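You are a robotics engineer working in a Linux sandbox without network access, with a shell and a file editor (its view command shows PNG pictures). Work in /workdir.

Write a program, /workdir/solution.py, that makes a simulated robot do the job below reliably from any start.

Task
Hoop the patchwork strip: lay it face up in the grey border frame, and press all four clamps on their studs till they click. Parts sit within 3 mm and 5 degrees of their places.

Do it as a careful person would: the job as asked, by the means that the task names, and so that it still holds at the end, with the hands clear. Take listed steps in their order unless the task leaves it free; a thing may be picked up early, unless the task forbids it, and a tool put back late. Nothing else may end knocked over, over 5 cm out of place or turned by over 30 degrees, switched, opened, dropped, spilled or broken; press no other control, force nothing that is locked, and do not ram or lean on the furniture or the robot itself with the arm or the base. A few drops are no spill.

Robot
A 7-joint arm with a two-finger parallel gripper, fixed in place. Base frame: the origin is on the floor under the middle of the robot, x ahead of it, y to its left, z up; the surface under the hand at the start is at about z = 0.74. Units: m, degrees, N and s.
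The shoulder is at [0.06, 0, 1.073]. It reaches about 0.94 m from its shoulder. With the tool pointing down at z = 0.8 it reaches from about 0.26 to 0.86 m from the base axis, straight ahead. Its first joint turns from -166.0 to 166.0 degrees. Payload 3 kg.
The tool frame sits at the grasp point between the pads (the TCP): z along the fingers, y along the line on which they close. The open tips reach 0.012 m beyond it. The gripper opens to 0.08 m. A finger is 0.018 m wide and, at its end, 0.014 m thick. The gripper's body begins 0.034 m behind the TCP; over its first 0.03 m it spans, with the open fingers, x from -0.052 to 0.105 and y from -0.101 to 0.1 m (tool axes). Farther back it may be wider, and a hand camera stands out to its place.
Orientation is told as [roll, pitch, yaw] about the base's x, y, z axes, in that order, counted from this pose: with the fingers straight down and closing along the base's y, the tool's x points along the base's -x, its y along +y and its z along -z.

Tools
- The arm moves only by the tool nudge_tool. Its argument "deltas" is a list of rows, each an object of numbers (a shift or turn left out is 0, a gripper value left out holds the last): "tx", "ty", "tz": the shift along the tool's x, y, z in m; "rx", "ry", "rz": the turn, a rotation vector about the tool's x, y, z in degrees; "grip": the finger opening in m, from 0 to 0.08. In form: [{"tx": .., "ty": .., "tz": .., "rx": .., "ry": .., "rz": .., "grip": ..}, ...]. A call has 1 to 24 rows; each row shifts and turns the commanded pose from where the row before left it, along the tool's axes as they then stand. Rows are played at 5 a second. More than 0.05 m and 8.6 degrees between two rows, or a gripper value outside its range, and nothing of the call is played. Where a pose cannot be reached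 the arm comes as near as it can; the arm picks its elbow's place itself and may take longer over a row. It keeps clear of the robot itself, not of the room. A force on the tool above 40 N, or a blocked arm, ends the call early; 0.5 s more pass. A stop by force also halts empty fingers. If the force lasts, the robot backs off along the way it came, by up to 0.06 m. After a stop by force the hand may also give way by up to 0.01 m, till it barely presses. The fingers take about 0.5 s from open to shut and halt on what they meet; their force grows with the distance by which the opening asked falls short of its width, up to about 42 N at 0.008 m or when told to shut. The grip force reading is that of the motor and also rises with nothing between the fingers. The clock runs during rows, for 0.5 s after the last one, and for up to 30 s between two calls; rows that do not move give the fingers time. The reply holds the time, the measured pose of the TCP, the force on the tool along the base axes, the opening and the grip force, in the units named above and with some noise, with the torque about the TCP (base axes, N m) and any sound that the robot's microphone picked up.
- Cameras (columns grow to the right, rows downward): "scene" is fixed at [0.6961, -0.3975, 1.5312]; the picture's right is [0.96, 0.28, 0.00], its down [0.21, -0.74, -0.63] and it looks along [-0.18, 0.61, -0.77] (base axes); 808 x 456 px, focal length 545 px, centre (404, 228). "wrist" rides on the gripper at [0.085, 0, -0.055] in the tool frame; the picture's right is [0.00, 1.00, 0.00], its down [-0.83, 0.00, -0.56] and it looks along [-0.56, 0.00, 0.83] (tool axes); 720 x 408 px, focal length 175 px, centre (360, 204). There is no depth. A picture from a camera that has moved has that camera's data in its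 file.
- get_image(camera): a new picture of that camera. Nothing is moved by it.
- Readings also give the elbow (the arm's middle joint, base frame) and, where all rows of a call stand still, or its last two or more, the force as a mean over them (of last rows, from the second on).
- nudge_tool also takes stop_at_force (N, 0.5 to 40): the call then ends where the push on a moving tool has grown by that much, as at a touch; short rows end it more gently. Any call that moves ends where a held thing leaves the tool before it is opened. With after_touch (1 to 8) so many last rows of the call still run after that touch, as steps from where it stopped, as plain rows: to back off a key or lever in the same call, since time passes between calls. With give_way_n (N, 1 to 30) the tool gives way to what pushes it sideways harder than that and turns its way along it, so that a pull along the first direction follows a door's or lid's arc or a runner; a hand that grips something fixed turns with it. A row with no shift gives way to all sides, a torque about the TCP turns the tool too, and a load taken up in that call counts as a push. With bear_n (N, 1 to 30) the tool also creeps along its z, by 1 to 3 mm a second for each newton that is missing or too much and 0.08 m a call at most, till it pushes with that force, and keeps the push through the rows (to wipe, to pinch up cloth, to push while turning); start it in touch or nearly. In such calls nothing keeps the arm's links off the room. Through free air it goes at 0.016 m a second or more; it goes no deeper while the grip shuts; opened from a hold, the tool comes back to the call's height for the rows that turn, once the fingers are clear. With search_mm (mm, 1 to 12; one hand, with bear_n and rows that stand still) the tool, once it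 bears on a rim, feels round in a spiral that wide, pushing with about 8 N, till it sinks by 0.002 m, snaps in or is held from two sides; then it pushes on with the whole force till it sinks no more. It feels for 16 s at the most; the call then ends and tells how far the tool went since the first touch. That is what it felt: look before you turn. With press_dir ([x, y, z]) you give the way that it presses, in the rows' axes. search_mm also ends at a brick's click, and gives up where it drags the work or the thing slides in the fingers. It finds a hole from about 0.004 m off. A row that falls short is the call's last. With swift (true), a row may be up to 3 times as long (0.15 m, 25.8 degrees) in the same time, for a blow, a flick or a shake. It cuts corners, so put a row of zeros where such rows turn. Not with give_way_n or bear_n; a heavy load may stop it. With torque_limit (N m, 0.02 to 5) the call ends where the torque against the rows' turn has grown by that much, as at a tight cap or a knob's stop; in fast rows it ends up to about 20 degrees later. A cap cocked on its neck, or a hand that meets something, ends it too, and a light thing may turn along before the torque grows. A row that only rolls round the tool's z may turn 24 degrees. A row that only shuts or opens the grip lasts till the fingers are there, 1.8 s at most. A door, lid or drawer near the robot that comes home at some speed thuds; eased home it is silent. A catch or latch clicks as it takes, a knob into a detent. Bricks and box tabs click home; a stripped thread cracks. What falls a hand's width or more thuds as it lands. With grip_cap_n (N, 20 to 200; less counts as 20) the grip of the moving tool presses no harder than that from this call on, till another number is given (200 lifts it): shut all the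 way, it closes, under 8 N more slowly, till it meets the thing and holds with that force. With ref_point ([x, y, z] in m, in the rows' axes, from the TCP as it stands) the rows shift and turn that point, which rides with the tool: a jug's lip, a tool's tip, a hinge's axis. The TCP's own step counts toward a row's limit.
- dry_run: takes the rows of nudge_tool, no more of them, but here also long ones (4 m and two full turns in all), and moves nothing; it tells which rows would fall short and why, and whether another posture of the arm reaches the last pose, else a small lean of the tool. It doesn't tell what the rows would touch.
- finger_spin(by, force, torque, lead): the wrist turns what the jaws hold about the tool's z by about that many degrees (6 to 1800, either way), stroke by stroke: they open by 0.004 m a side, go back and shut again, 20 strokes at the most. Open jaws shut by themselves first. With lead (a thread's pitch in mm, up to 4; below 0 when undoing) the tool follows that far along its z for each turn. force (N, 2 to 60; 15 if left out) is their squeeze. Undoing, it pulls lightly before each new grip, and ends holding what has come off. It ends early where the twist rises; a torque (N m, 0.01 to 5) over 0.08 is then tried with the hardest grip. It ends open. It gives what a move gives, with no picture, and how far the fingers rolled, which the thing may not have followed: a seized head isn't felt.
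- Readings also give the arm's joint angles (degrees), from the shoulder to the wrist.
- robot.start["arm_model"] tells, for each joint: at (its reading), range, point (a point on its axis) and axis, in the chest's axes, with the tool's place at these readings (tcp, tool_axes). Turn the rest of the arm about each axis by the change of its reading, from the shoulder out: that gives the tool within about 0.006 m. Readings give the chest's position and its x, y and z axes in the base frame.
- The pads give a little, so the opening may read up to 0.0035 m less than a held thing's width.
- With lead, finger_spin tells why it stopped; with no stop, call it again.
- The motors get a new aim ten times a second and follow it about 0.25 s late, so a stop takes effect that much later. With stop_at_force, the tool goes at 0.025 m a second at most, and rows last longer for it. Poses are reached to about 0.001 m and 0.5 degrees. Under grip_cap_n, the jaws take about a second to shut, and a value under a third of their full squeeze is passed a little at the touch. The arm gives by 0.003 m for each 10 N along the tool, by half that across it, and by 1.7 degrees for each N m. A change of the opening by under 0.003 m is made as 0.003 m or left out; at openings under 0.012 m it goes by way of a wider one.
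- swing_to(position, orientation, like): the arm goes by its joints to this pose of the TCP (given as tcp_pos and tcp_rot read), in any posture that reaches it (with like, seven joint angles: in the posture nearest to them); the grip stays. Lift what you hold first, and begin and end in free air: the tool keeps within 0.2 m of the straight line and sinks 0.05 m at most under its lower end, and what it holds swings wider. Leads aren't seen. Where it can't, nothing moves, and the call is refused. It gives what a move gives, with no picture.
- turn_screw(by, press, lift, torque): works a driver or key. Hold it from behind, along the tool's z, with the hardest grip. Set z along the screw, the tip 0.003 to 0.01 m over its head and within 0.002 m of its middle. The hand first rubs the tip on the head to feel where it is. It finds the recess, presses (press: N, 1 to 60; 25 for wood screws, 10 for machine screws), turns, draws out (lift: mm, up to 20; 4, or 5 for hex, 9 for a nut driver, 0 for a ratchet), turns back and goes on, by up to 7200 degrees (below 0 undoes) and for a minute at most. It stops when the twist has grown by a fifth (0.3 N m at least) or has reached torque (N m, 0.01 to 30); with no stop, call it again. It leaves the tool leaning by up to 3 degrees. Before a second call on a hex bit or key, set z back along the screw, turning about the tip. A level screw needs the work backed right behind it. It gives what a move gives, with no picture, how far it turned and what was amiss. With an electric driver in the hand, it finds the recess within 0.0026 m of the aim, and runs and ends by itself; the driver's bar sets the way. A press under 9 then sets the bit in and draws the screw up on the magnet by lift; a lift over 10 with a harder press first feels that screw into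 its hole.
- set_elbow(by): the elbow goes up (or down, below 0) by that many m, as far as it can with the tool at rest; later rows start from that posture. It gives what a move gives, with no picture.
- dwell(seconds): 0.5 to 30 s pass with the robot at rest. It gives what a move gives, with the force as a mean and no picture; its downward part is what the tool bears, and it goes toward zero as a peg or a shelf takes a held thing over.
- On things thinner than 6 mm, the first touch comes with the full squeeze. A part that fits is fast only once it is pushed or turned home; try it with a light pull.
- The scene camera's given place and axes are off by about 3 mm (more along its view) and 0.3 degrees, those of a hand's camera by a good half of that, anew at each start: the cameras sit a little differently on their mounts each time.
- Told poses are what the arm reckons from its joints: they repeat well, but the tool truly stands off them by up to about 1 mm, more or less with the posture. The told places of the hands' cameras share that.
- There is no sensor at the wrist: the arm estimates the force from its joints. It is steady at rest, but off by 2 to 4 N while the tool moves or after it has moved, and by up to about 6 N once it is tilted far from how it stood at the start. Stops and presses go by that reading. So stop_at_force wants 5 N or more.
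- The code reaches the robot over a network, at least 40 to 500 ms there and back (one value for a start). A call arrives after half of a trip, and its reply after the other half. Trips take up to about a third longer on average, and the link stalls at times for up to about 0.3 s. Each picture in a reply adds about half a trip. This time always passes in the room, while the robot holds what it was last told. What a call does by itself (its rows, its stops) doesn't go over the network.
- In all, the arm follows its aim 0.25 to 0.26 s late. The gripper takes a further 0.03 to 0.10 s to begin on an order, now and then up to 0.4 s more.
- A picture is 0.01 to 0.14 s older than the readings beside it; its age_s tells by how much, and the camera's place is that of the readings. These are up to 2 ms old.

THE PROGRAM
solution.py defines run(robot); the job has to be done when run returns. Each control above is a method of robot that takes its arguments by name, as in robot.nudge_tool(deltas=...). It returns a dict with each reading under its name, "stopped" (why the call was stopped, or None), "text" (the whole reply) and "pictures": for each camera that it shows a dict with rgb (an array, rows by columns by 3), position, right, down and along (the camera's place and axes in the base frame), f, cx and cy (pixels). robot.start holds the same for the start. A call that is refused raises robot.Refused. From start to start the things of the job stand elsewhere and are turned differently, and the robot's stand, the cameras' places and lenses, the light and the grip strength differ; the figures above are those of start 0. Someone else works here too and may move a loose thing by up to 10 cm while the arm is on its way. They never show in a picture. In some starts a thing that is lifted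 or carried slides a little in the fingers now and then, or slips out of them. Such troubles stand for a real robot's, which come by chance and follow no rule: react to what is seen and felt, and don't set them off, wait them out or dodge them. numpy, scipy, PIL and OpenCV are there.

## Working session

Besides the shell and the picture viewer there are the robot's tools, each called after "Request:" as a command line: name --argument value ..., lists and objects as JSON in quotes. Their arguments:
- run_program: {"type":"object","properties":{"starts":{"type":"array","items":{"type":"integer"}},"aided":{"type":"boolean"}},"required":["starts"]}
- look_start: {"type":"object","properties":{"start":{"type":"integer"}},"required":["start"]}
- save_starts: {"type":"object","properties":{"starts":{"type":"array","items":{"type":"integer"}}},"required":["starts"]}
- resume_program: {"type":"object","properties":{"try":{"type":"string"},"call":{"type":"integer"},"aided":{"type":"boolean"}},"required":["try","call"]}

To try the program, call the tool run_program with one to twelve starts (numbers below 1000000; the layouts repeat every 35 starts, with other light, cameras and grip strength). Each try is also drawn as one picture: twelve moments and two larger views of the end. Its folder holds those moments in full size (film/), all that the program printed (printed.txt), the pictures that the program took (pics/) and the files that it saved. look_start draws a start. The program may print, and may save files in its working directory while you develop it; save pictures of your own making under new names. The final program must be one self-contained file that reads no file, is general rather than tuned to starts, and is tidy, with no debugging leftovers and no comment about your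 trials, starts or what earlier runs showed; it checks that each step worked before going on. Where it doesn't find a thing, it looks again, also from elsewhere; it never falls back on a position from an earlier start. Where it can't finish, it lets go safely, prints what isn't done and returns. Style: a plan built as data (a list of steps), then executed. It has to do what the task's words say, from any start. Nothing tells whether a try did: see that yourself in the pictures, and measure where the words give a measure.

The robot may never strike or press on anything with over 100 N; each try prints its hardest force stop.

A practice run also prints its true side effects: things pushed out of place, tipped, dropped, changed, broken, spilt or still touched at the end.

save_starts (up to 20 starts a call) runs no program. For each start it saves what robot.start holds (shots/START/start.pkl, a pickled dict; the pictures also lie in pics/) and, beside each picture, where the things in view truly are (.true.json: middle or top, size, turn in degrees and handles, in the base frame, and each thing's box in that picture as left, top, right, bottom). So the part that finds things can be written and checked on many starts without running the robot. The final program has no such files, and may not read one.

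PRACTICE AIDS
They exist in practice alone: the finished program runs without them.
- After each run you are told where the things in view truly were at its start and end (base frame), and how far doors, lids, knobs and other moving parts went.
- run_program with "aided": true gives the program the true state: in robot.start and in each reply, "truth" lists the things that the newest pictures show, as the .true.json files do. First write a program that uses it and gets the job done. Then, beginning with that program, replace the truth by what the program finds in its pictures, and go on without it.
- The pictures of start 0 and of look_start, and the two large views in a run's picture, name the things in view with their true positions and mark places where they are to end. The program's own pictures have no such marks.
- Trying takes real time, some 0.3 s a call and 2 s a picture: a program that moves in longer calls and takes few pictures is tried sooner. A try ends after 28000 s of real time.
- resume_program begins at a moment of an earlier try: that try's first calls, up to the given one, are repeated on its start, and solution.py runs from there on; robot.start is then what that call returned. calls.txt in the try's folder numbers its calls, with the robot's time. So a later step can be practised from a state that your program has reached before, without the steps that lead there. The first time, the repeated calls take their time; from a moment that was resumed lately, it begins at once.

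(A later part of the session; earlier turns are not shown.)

View /tmp/m154.png

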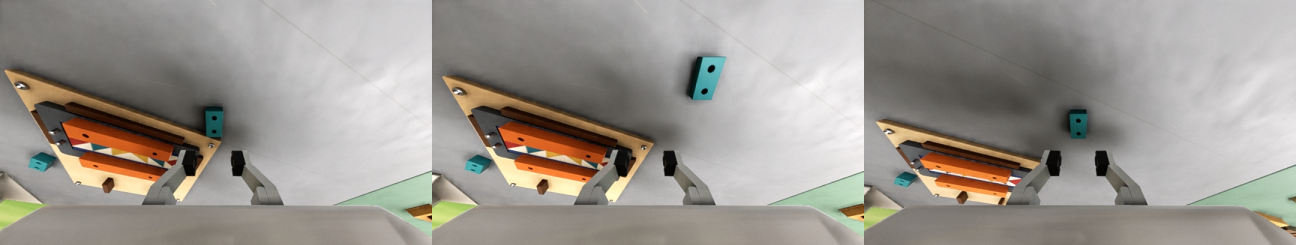

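Request:
run_program --starts '[157,158,159,160,161,162,163,164,165,166,167,168]'

```text
start 157: the program ran to its end; ended at 269 s after 153 calls; force stops 0; side effects: none; picture: runs/054_start157/film.png
truly, at the start (base frame, m): patchwork strip middle [0.753, 0.187, 0.766], turned -90.0 degrees; long frame clamp middle [0.682, 0.37, 0.747], turned 59.0 degrees; long frame clamp middle [0.409, 0.119, 0.747], turned -52.0 degrees; short frame clamp middle [0.517, 0.384, 0.747], turned -49.0 degrees; short frame clamp middle [0.82, 0.163, 0.747], turned -36.0 degrees; border frame middle [0.613, 0.187, 0.758], turned -90.0 degrees; thumb nut middle [0.58, -0.143, 0.762], turned -90.0 degrees; number ring middle [0.632, -0.143, 0.76], turned -90.0 degrees; tension spring middle [0.684, -0.143, 0.766], turned -90.0 degrees; parts board middle [0.658, -0.143, 0.752], turned 0.0 degrees
truly, at the end (base frame, m): patchwork strip middle [0.613, 0.187, 0.756], turned -91.0 degrees; long frame clamp middle [0.647, 0.186, 0.765], turned 90.0 degrees; long frame clamp middle [0.579, 0.187, 0.765], turned 90.0 degrees; short frame clamp middle [0.613, 0.273, 0.765], turned -90.0 degrees; short frame clamp middle [0.612, 0.1, 0.765], turned -91.0 degrees; border frame middle [0.613, 0.187, 0.758], turned -90.0 degrees; number ring middle [0.632, -0.143, 0.76], turned -90.0 degrees; thumb nut middle [0.58, -0.143, 0.762], turned -90.0 degrees; tension spring middle [0.684, -0.143, 0.766], turned -90.0 degrees; parts board middle [0.658, -0.143, 0.752], turned 0.0 degrees; spring cup middle [0.736, -0.143, 0.76], turned -90.0 degrees; tensioner block middle [0.648, -0.283, 0.788], turned -90.0 degrees
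The strip is hooped.

start 158: the program ran to its end; ended at 214 s after 109 calls; force stops 0; side effects: none; picture: runs/054_start158/film.png
truly, at the start (base frame, m): patchwork strip middle [0.753, -0.113, 0.766], turned -90.0 degrees; long frame clamp middle [0.846, 0.076, 0.747], turned 83.0 degrees; long frame clamp middle [0.741, -0.309, 0.747], turned 70.0 degrees; short frame clamp middle [0.529, 0.041, 0.747], turned 137.0 degrees; short frame clamp middle [0.672, -0.264, 0.747], turned -95.0 degrees; thumb nut middle [0.58, -0.443, 0.762], turned -90.0 degrees; border frame middle [0.613, -0.113, 0.758], turned -90.0 degrees; number ring middle [0.632, -0.443, 0.76], turned -90.0 degrees; parts board middle [0.658, -0.443, 0.752], turned 0.0 degrees
truly, at the end (base frame, m): patchwork strip middle [0.614, -0.114, 0.756], turned -90.0 degrees; long frame clamp middle [0.58, -0.114, 0.765], turned 90.0 degrees; long frame clamp middle [0.648, -0.114, 0.765], turned 90.0 degrees; short frame clamp middle [0.614, -0.2, 0.765], turned 90.0 degrees; short frame clamp middle [0.614, -0.027, 0.765], turned -90.0 degrees; border frame middle [0.614, -0.114, 0.758], turned -90.0 degrees; number ring middle [0.632, -0.443, 0.76], turned -90.0 degrees; thumb nut middle [0.58, -0.443, 0.762], turned -90.0 degrees; tension spring middle [0.684, -0.443, 0.766], turned -90.0 degrees; parts board middle [0.658, -0.443, 0.752], turned 0.0 degrees; spring cup middle [0.736, -0.443, 0.76], turned -90.0 degrees; tensioner block middle [0.648, -0.583, 0.788], turned -90.0 degrees
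The strip is hooped.

start 159: the program ran to its end; ended at 259 s after 127 calls; force stops 0; side effects: none; picture: runs/054_start159/film.png
truly, at the start (base frame, m): patchwork strip middle [0.753, 0.337, 0.766], turned -90.0 degrees; long frame clamp middle [0.835, 0.413, 0.747], turned -116.0 degrees; long frame clamp middle [0.715, 0.137, 0.747], turned 59.0 degrees; short frame clamp middle [0.646, 0.529, 0.747], turned -26.0 degrees; short frame clamp middle [0.528, 0.133, 0.747], turned 37.0 degrees; tensioner block middle [0.648, -0.133, 0.788], turned -90.0 degrees; thumb nut middle [0.58, 0.007, 0.762], turned -90.0 degrees; scrap tray middle [0.598, -0.283, 0.749], turned -90.0 degrees; number ring middle [0.632, 0.007, 0.76], turned -90.0 degrees; tension spring middle [0.684, 0.007, 0.766], turned -90.0 degrees; parts board middle [0.658, 0.007, 0.752], turned 0.0 degrees; spare disc holder middle [0.718, -0.273, 0.752], turned -90.0 degrees; rusty disc middle [0.758, -0.143, 0.742], turned -90.0 degrees; spring cup middle [0.736, 0.007, 0.76], turned -90.0 degrees
truly, at the end (base frame, m): patchwork strip middle [0.613, 0.337, 0.756], turned -90.0 degrees; long frame clamp middle [0.579, 0.336, 0.765], turned 90.0 degrees; long frame clamp middle [0.647, 0.336, 0.765], turned 90.0 degrees; short frame clamp middle [0.613, 0.423, 0.765], turned -90.0 degrees; short frame clamp middle [0.613, 0.25, 0.765], turned 89.0 degrees; border frame middle [0.613, 0.336, 0.758], turned -90.0 degrees; number ring middle [0.632, 0.007, 0.76], turned -90.0 degrees; thumb nut middle [0.58, 0.007, 0.762], turned -90.0 degrees; tension spring middle [0.684, 0.007, 0.766], turned -90.0 degrees; parts board middle [0.658, 0.007, 0.752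], turned 0.0 degrees; spring cup middle [0.736, 0.007, 0.76], turned -90.0 degrees; tensioner block middle [0.648, -0.133, 0.788], turned -90.0 degrees
The strip is hooped.

start 160: the program ran to its end; ended at 209 s after 106 calls; force stops 0; side effects: none; picture: runs/054_start160/film.png
truly, at the start (base frame, m): patchwork strip middle [0.753, 0.387, 0.766], turned -90.0 degrees; long frame clamp middle [0.425, 0.6, 0.747], turned 126.0 degrees; long frame clamp middle [0.499, 0.197, 0.747], turned -17.0 degrees; short frame clamp middle [0.587, 0.612, 0.747], turned 126.0 degrees; short frame clamp middle [0.672, 0.165, 0.747], turned -87.0 degrees; thumb nut middle [0.58, 0.057, 0.762], turned -90.0 degrees; tensioner block middle [0.648, -0.083, 0.788], turned -90.0 degrees; scrap tray middle [0.598, -0.233, 0.749], turned -90.0 degrees; number ring middle [0.632, 0.057, 0.76], turned -90.0 degrees; tension spring middle [0.684, 0.057, 0.766], turned -90.0 degrees; parts board middle [0.658, 0.057, 0.752], turned 0.0 degrees; spare disc holder middle [0.718, -0.223, 0.752], turned -90.0 degrees; rusty disc middle [0.758, -0.093, 0.742], turned -90.0 degrees; spring cup middle [0.736, 0.057, 0.76], turned -90.0 degrees
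truly, at the end (base frame, m): patchwork strip middle [0.613, 0.387, 0.756], turned -90.0 degrees; long frame clamp middle [0.579, 0.388, 0.765], turned 90.0 degrees; long frame clamp middle [0.647, 0.387, 0.765], turned -90.0 degrees; short frame clamp middle [0.614, 0.474, 0.765], turned 89.0 degrees; short frame clamp middle [0.612, 0.301, 0.765], turned -91.0 degrees; border frame middle [0.613, 0.388, 0.758], turned -90.0 degrees; number ring middle [0.632, 0.057, 0.76], turned -90.0 degrees; thumb nut middle [0.58, 0.057, 0.762], turned -90.0 degrees; tension spring middle [0.684, 0.057, 0.766], turned -90.0 degrees; parts board middle [0.658, 0.057, 0.752], turned 0.0 degrees; spring cup middle [0.736, 0.057, 0.76], turned -90.0 degrees; tensioner block middle [0.648, -0.083, 0.788], turned -90.0 degrees
The strip is hooped.

start 161: the program ran to its end; ended at 217 s after 108 calls; force stops 0; side effects: none; picture: runs/054_start161/film.png
truly, at the start (base frame, m): patchwork strip middle [0.753, 0.187, 0.766], turned -90.0 degrees; long frame clamp middle [0.697, -0.034, 0.747], turned -107.0 degrees; long frame clamp middle [0.501, -0.032, 0.747], turned 50.0 degrees; short frame clamp middle [0.68, 0.45, 0.747], turned 8.0 degrees; short frame clamp middle [0.844, 0.032, 0.747], turned 126.0 degrees; border frame middle [0.613, 0.187, 0.758], turned -90.0 degrees
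truly, at the end (base frame, m): patchwork strip middle [0.613, 0.188, 0.756], turned -90.0 degrees; long frame clamp middle [0.648, 0.188, 0.765], turned -90.0 degrees; long frame clamp middle [0.58, 0.187, 0.765], turned 90.0 degrees; short frame clamp middle [0.613, 0.274, 0.765], turned -90.0 degrees; short frame clamp middle [0.614, 0.101, 0.765], turned 90.0 degrees; border frame middle [0.614, 0.188, 0.758], turned -90.0 degrees; number ring middle [0.632, -0.143, 0.76], turned -90.0 degrees; thumb nut middle [0.58, -0.143, 0.762], turned -90.0 degrees; tension spring middle [0.684, -0.143, 0.766], turned -90.0 degrees; parts board middle [0.658, -0.143, 0.752], turned 0.0 degrees; spring cup middle [0.736, -0.143, 0.76], turned -90.0 degrees; tensioner block middle [0.648, -0.283, 0.788], turned -90.0 degrees
The strip is hooped.

start 162: the program ran to its end; ended at 260 s after 128 calls; force stops 0; side effects: none; picture: runs/054_start162/film.png
truly, at the start (base frame, m): patchwork strip middle [0.753, -0.013, 0.766], turned -90.0 degrees; long frame clamp middle [0.911, 0.075, 0.747], turned -66.0 degrees; long frame clamp middle [0.515, -0.238, 0.747], turned 178.0 degrees; short frame clamp middle [0.762, 0.192, 0.747], turned -60.0 degrees; short frame clamp middle [0.746, -0.187, 0.747], turned -47.0 degrees; border frame middle [0.613, -0.013, 0.758], turned -90.0 degrees; thumb nut middle [0.58, -0.343, 0.762], turned -90.0 degrees; number ring middle [0.632, -0.343, 0.76], turned -90.0 degrees; tension spring middle [0.684, -0.343, 0.766], turned -90.0 degrees; parts board middle [0.658, -0.343, 0.752], turned 0.0 degrees; spring cup middle [0.736, -0.343, 0.76], turned -90.0 degrees
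truly, at the end (base frame, m): patchwork strip middle [0.613, -0.013, 0.756], turned -90.0 degrees; long frame clamp middle [0.579, -0.013, 0.765], turned -90.0 degrees; long frame clamp middle [0.647, -0.013, 0.765], turned -90.0 degrees; short frame clamp middle [0.614, -0.099, 0.765], turned -92.0 degrees; short frame clamp middle [0.613, 0.073, 0.765], turned -90.0 degrees; border frame middle [0.613, -0.013, 0.758], turned -90.0 degrees; number ring middle [0.632, -0.343, 0.76], turned -90.0 degrees; thumb nut middle [0.58, -0.343, 0.762], turned -90.0 degrees; tension spring middle [0.684, -0.343, 0.766], turned -90.0 degrees; parts board middle [0.658, -0.343, 0.752], turned 0.0 degrees; spring cup middle [0.736, -0.343, 0.76], turned -90.0 degrees; tensioner block middle [0.648, -0.483, 0.788], turned -90.0 degrees
The strip is hooped.

start 163: the program ran to its end; ended at 245 s after 129 calls; force stops 0; side effects: none; picture: runs/054_start163/film.png
truly, at the start (base frame, m): patchwork strip middle [0.753, -0.113, 0.766], turned -90.0 degrees; long frame clamp middle [0.818, 0.132, 0.747], turned 151.0 degrees; long frame clamp middle [0.44, -0.259, 0.747], turned -69.0 degrees; short frame clamp middle [0.6, 0.045, 0.747], turned 163.0 degrees; short frame clamp middle [0.729, -0.342, 0.747], turned 91.0 degrees; border frame middle [0.613, -0.113, 0.758], turned -90.0 degrees
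truly, at the end (base frame, m): patchwork strip middle [0.613, -0.112, 0.756], turned -90.0 degrees; long frame clamp middle [0.58, -0.113, 0.765], turned 90.0 degrees; long frame clamp middle [0.648, -0.113, 0.765], turned -90.0 degrees; short frame clamp middle [0.614, -0.026, 0.765], turned 90.0 degrees; short frame clamp middle [0.613, -0.199, 0.765], turned 90.0 degrees; border frame middle [0.614, -0.113, 0.758], turned -90.0 degrees; number ring middle [0.632, -0.443, 0.76], turned -90.0 degrees; thumb nut middle [0.58, -0.443, 0.762], turned -90.0 degrees; tension spring middle [0.684, -0.443, 0.766], turned -90.0 degrees; parts board middle [0.658, -0.443, 0.752], turned 0.0 degrees; spring cup middle [0.736, -0.443, 0.76], turned -90.0 degrees; tensioner block middle [0.648, -0.583, 0.788], turned -90.0 degrees
The strip is hooped.

start 164: the program ran to its end; ended at 205 s after 121 calls; force stops 0; side effects: none; picture: runs/054_start164/film.png
truly, at the start (base frame, m): patchwork strip middle [0.803, 0.287, 0.766], turned -90.0 degrees; long frame clamp middle [0.518, 0.399, 0.747], turned 168.0 degrees; long frame clamp middle [0.497, 0.125, 0.747], turned -171.0 degrees; short frame clamp middle [0.57, 0.303, 0.747], turned 160.0 degrees; short frame clamp middle [0.801, 0.098, 0.747], turned -101.0 degrees
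truly, at the end (base frame, m): patchwork strip middle [0.664, 0.287, 0.756], turned -90.0 degrees; long frame clamp middle [0.698, 0.287, 0.765], turned 90.0 degrees; long frame clamp middle [0.63, 0.286, 0.765], turned -90.0 degrees; short frame clamp middle [0.663, 0.373, 0.765], turned 90.0 degrees; short frame clamp middle [0.664, 0.2, 0.765], turned -91.0 degrees; border frame middle [0.664, 0.287, 0.758], turned -90.0 degrees; number ring middle [0.682, -0.043, 0.76], turned -90.0 degrees; thumb nut middle [0.63, -0.043, 0.762], turned -90.0 degrees; tension spring middle [0.734, -0.043, 0.766], turned -90.0 degrees; parts board middle [0.708, -0.043, 0.752], turned 0.0 degrees; spring cup middle [0.786, -0.043, 0.76], turned -90.0 degrees; tensioner block middle [0.698, -0.183, 0.788], turned -90.0 degrees
The strip is hooped.

start 165: the program ran to its end; ended at 255 s after 124 calls; force stops 0; side effects: none; picture: runs/054_start165/film.png
truly, at the start (base frame, m): patchwork strip middle [0.803, 0.287, 0.766], turned -90.0 degrees; long frame clamp middle [0.573, 0.463, 0.747], turned -166.0 degrees; long frame clamp middle [0.559, 0.117, 0.747], turned -41.0 degrees; short frame clamp middle [0.554, 0.37, 0.747], turned 5.0 degrees; short frame clamp middle [0.903, 0.145, 0.747], turned 97.0 degrees; thumb nut middle [0.63, -0.043, 0.762], turned -90.0 degrees; number ring middle [0.682, -0.043, 0.76], turned -90.0 degrees; tension spring middle [0.734, -0.043, 0.766], turned -90.0 degrees; parts board middle [0.708, -0.043, 0.752], turned 0.0 degrees; border frame middle [0.663, 0.287, 0.758], turned -90.0 degrees; spring cup middle [0.786, -0.043, 0.76], turned -90.0 degrees; tensioner block middle [0.698, -0.183, 0.788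], turned -90.0 degrees
truly, at the end (base frame, m): patchwork strip middle [0.664, 0.288, 0.756], turned -90.0 degrees; long frame clamp middle [0.698, 0.288, 0.765], turned 90.0 degrees; long frame clamp middle [0.63, 0.288, 0.765], turned -90.0 degrees; short frame clamp middle [0.664, 0.374, 0.765], turned -90.0 degrees; short frame clamp middle [0.664, 0.201, 0.765], turned 90.0 degrees; border frame middle [0.664, 0.288, 0.758], turned -90.0 degrees; number ring middle [0.682, -0.043, 0.76], turned -90.0 degrees; thumb nut middle [0.63, -0.043, 0.762], turned -90.0 degrees; tension spring middle [0.734, -0.043, 0.766], turned -90.0 degrees; parts board middle [0.708, -0.043, 0.752], turned 0.0 degrees; spring cup middle [0.786, -0.043, 0.76], turned -90.0 degrees; tensioner block middle [0.698, -0.183, 0.788], turned -90.0 degrees
The strip is hooped.

start 166: the program ran to its end; ended at 213 s after 110 calls; force stops 0; side effects: none; picture: runs/054_start166/film.png
truly, at the start (base frame, m): patchwork strip middle [0.753, 0.087, 0.766], turned -90.0 degrees; long frame clamp middle [0.493, 0.202, 0.747], turned 78.0 degrees; long frame clamp middle [0.506, 0.022, 0.747], turned 78.0 degrees; short frame clamp middle [0.791, 0.298, 0.747], turned -74.0 degrees; short frame clamp middle [0.472, -0.173, 0.747], turned 171.0 degrees; thumb nut middle [0.58, -0.243, 0.762], turned -90.0 degrees; number ring middle [0.632, -0.243, 0.76], turned -90.0 degrees; tension spring middle [0.684, -0.243, 0.766], turned -90.0 degrees; parts board middle [0.658, -0.243, 0.752], turned 0.0 degrees; tensioner block middle [0.648, -0.383, 0.788], turned -90.0 degrees; spring cup middle [0.736, -0.243, 0.76], turned -90.0 degrees; border frame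 middle [0.613, 0.087, 0.758], turned -90.0 degrees
truly, at the end (base frame, m): patchwork strip middle [0.614, 0.087, 0.756], turned -90.0 degrees; long frame clamp middle [0.58, 0.087, 0.765], turned 90.0 degrees; long frame clamp middle [0.648, 0.087, 0.765], turned 90.0 degrees; short frame clamp middle [0.614, 0.173, 0.765], turned -90.0 degrees; short frame clamp middle [0.614, 0.0, 0.765], turned -90.0 degrees; border frame middle [0.614, 0.087, 0.758], turned -90.0 degrees; number ring middle [0.632, -0.243, 0.76], turned -90.0 degrees; thumb nut middle [0.58, -0.243, 0.762], turned -90.0 degrees; tension spring middle [0.684, -0.243, 0.766], turned -90.0 degrees; parts board middle [0.658, -0.243, 0.752], turned 0.0 degrees; spring cup middle [0.736, -0.243, 0.76], turned -90.0 degrees; tensioner block middle [0.648, -0.383, 0.788], turned -90.0 degrees
The strip is hooped.

start 167: the program ran to its end; ended at 186 s after 105 calls; force stops 0; side effects: none; picture: runs/054_start167/film.png
truly, at the start (base frame, m): patchwork strip middle [0.753, 0.187, 0.766], turned -90.0 degrees; long frame clamp middle [0.614, 0.383, 0.747], turned -3.0 degrees; long frame clamp middle [0.475, 0.115, 0.747], turned -46.0 degrees; short frame clamp middle [0.543, 0.485, 0.747], turned -8.0 degrees; short frame clamp middle [0.618, 0.031, 0.747], turned 104.0 degrees; thumb nut middle [0.58, -0.143, 0.762], turned -90.0 degrees; number ring middle [0.632, -0.143, 0.76], turned -90.0 degrees; tension spring middle [0.684, -0.143, 0.766], turned -90.0 degrees; parts board middle [0.658, -0.143, 0.752], turned 0.0 degrees; border frame middle [0.613, 0.187, 0.758], turned -90.0 degrees; spring cup middle [0.736, -0.143, 0.76], turned -90.0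 degrees; tensioner block middle [0.648, -0.283, 0.788], turned -90.0 degrees
truly, at the end (base frame, m): patchwork strip middle [0.614, 0.187, 0.756], turned -90.0 degrees; long frame clamp middle [0.579, 0.187, 0.765], turned -90.0 degrees; long frame clamp middle [0.647, 0.187, 0.765], turned -90.0 degrees; short frame clamp middle [0.613, 0.1, 0.765], turned -90.0 degrees; short frame clamp middle [0.613, 0.273, 0.765], turned 90.0 degrees; border frame middle [0.613, 0.187, 0.758], turned -90.0 degrees; number ring middle [0.632, -0.143, 0.76], turned -90.0 degrees; thumb nut middle [0.58, -0.143, 0.762], turned -90.0 degrees; tension spring middle [0.684, -0.143, 0.766], turned -90.0 degrees; parts board middle [0.658, -0.143, 0.752], turned 0.0 degrees; spring cup middle [0.736, -0.143, 0.76], turned -90.0 degrees; tensioner block middle [0.648, -0.283, 0.788], turned -90.0 degrees
The strip is hooped.

start 168: the program ran to its end; ended at 220 s after 124 calls; force stops 0; side effects: none; picture: runs/054_start168/film.png
truly, at the start (base frame, m): patchwork strip middle [0.753, 0.087, 0.766], turned -90.0 degrees; long frame clamp middle [0.567, 0.336, 0.747], turned -172.0 degrees; long frame clamp middle [0.58, -0.066, 0.747], turned -167.0 degrees; short frame clamp middle [0.468, 0.114, 0.747], turned 74.0 degrees; short frame clamp middle [0.834, 0.059, 0.747], turned 164.0 degrees; thumb nut middle [0.58, -0.243, 0.762], turned -90.0 degrees; number ring middle [0.632, -0.243, 0.76], turned -90.0 degrees; parts board middle [0.658, -0.243, 0.752], turned 0.0 degrees; tension spring middle [0.684, -0.243, 0.766], turned -90.0 degrees; border frame middle [0.613, 0.087, 0.758], turned -90.0 degrees; spring cup middle [0.736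, -0.243, 0.76], turned -90.0 degrees; tensioner block middle [0.648, -0.383, 0.788], turned -90.0 degrees
truly, at the end (base frame, m): patchwork strip middle [0.613, 0.088, 0.756], turned -90.0 degrees; long frame clamp middle [0.579, 0.087, 0.765], turned 90.0 degrees; long frame clamp middle [0.647, 0.087, 0.765], turned -90.0 degrees; short frame clamp middle [0.614, 0.174, 0.765], turned 90.0 degrees; short frame clamp middle [0.613, 0.001, 0.765], turned 89.0 degrees; border frame middle [0.613, 0.087, 0.758], turned -90.0 degrees; number ring middle [0.632, -0.243, 0.76], turned -90.0 degrees; thumb nut middle [0.58, -0.243, 0.762], turned -90.0 degrees; tension spring middle [0.684, -0.243, 0.766], turned -90.0 degrees; parts board middle [0.658, -0.243, 0.752], turned 0.0 degrees; spring cup middle [0.736, -0.243, 0.76], turned -90.0 degrees; tensioner block middle [0.648, -0.383, 0.788], turned -90.0 degrees
The strip is hooped.
```

```bash
cd /workdir && md5sum solution.py runs/054_start168/solution.py runs/053_start145/solution.py && cat runs/05[34]_start*/printed.txt | sort | uniq -c | cut -c1-160 && python - <<'E'
import cv2,glob,numpy as np
ims=[]
for d in sorted(glob.glob('/workdir/runs/054_start*')):
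    im=cv2.imread(d+'/film.png')
    t=cv2.resize(im[618:980,640:1280],(426,241),interpolation=cv2.INTER_AREA)
    cv2.putText(t,d[-3:],(5,232),cv2.FONT_HERSHEY_SIMPLEX,0.7,(0,0,255),2)
    ims.append(t)
cv2.imwrite('/tmp/ends054.png',np.vstack([np.hstack(ims[i:i+3]) for i in range(0,12,3)]))
E
```

```text
4cdff3b5e297a6d605e5c39d7b5a2f2b  solution.py
4cdff3b5e297a6d605e5c39d7b5a2f2b  runs/054_start168/solution.py
4cdff3b5e297a6d605e5c39d7b5a2f2b  runs/053_start145/solution.py
     24 The strip is hooped.
      1 lay the strip in the frame: the arm was stopped: stopped in row 4: the held thing left the tool; the commanded pose is now the measured one
      1 press on the far long clamp: the arm was stopped: stopped in row 5: the held thing left the tool; the commanded pose is now the measured one
      1 press on the left short clamp: the fingers did not close on the short clamp
```

View /tmp/ends054.png

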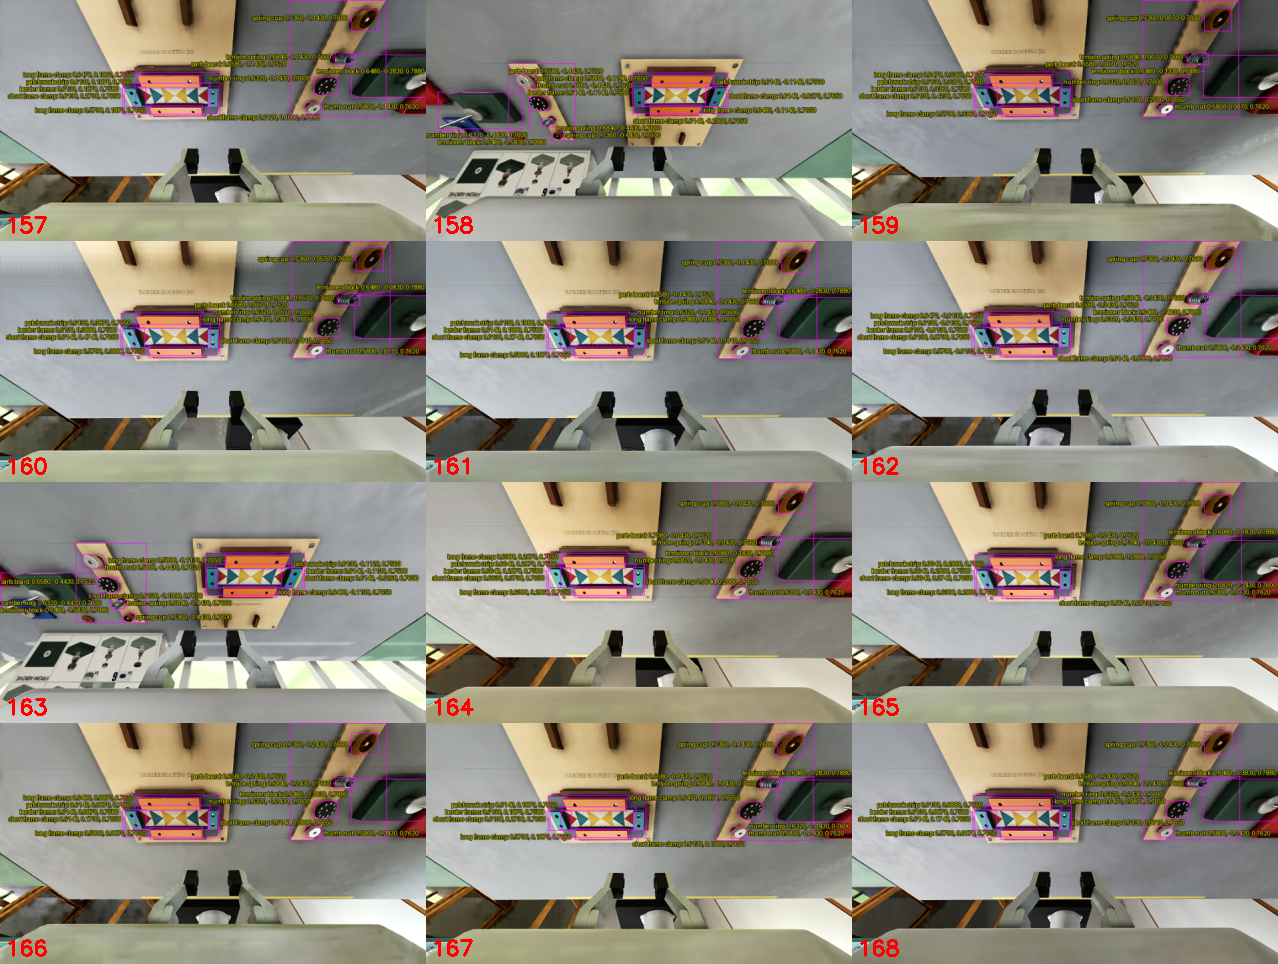

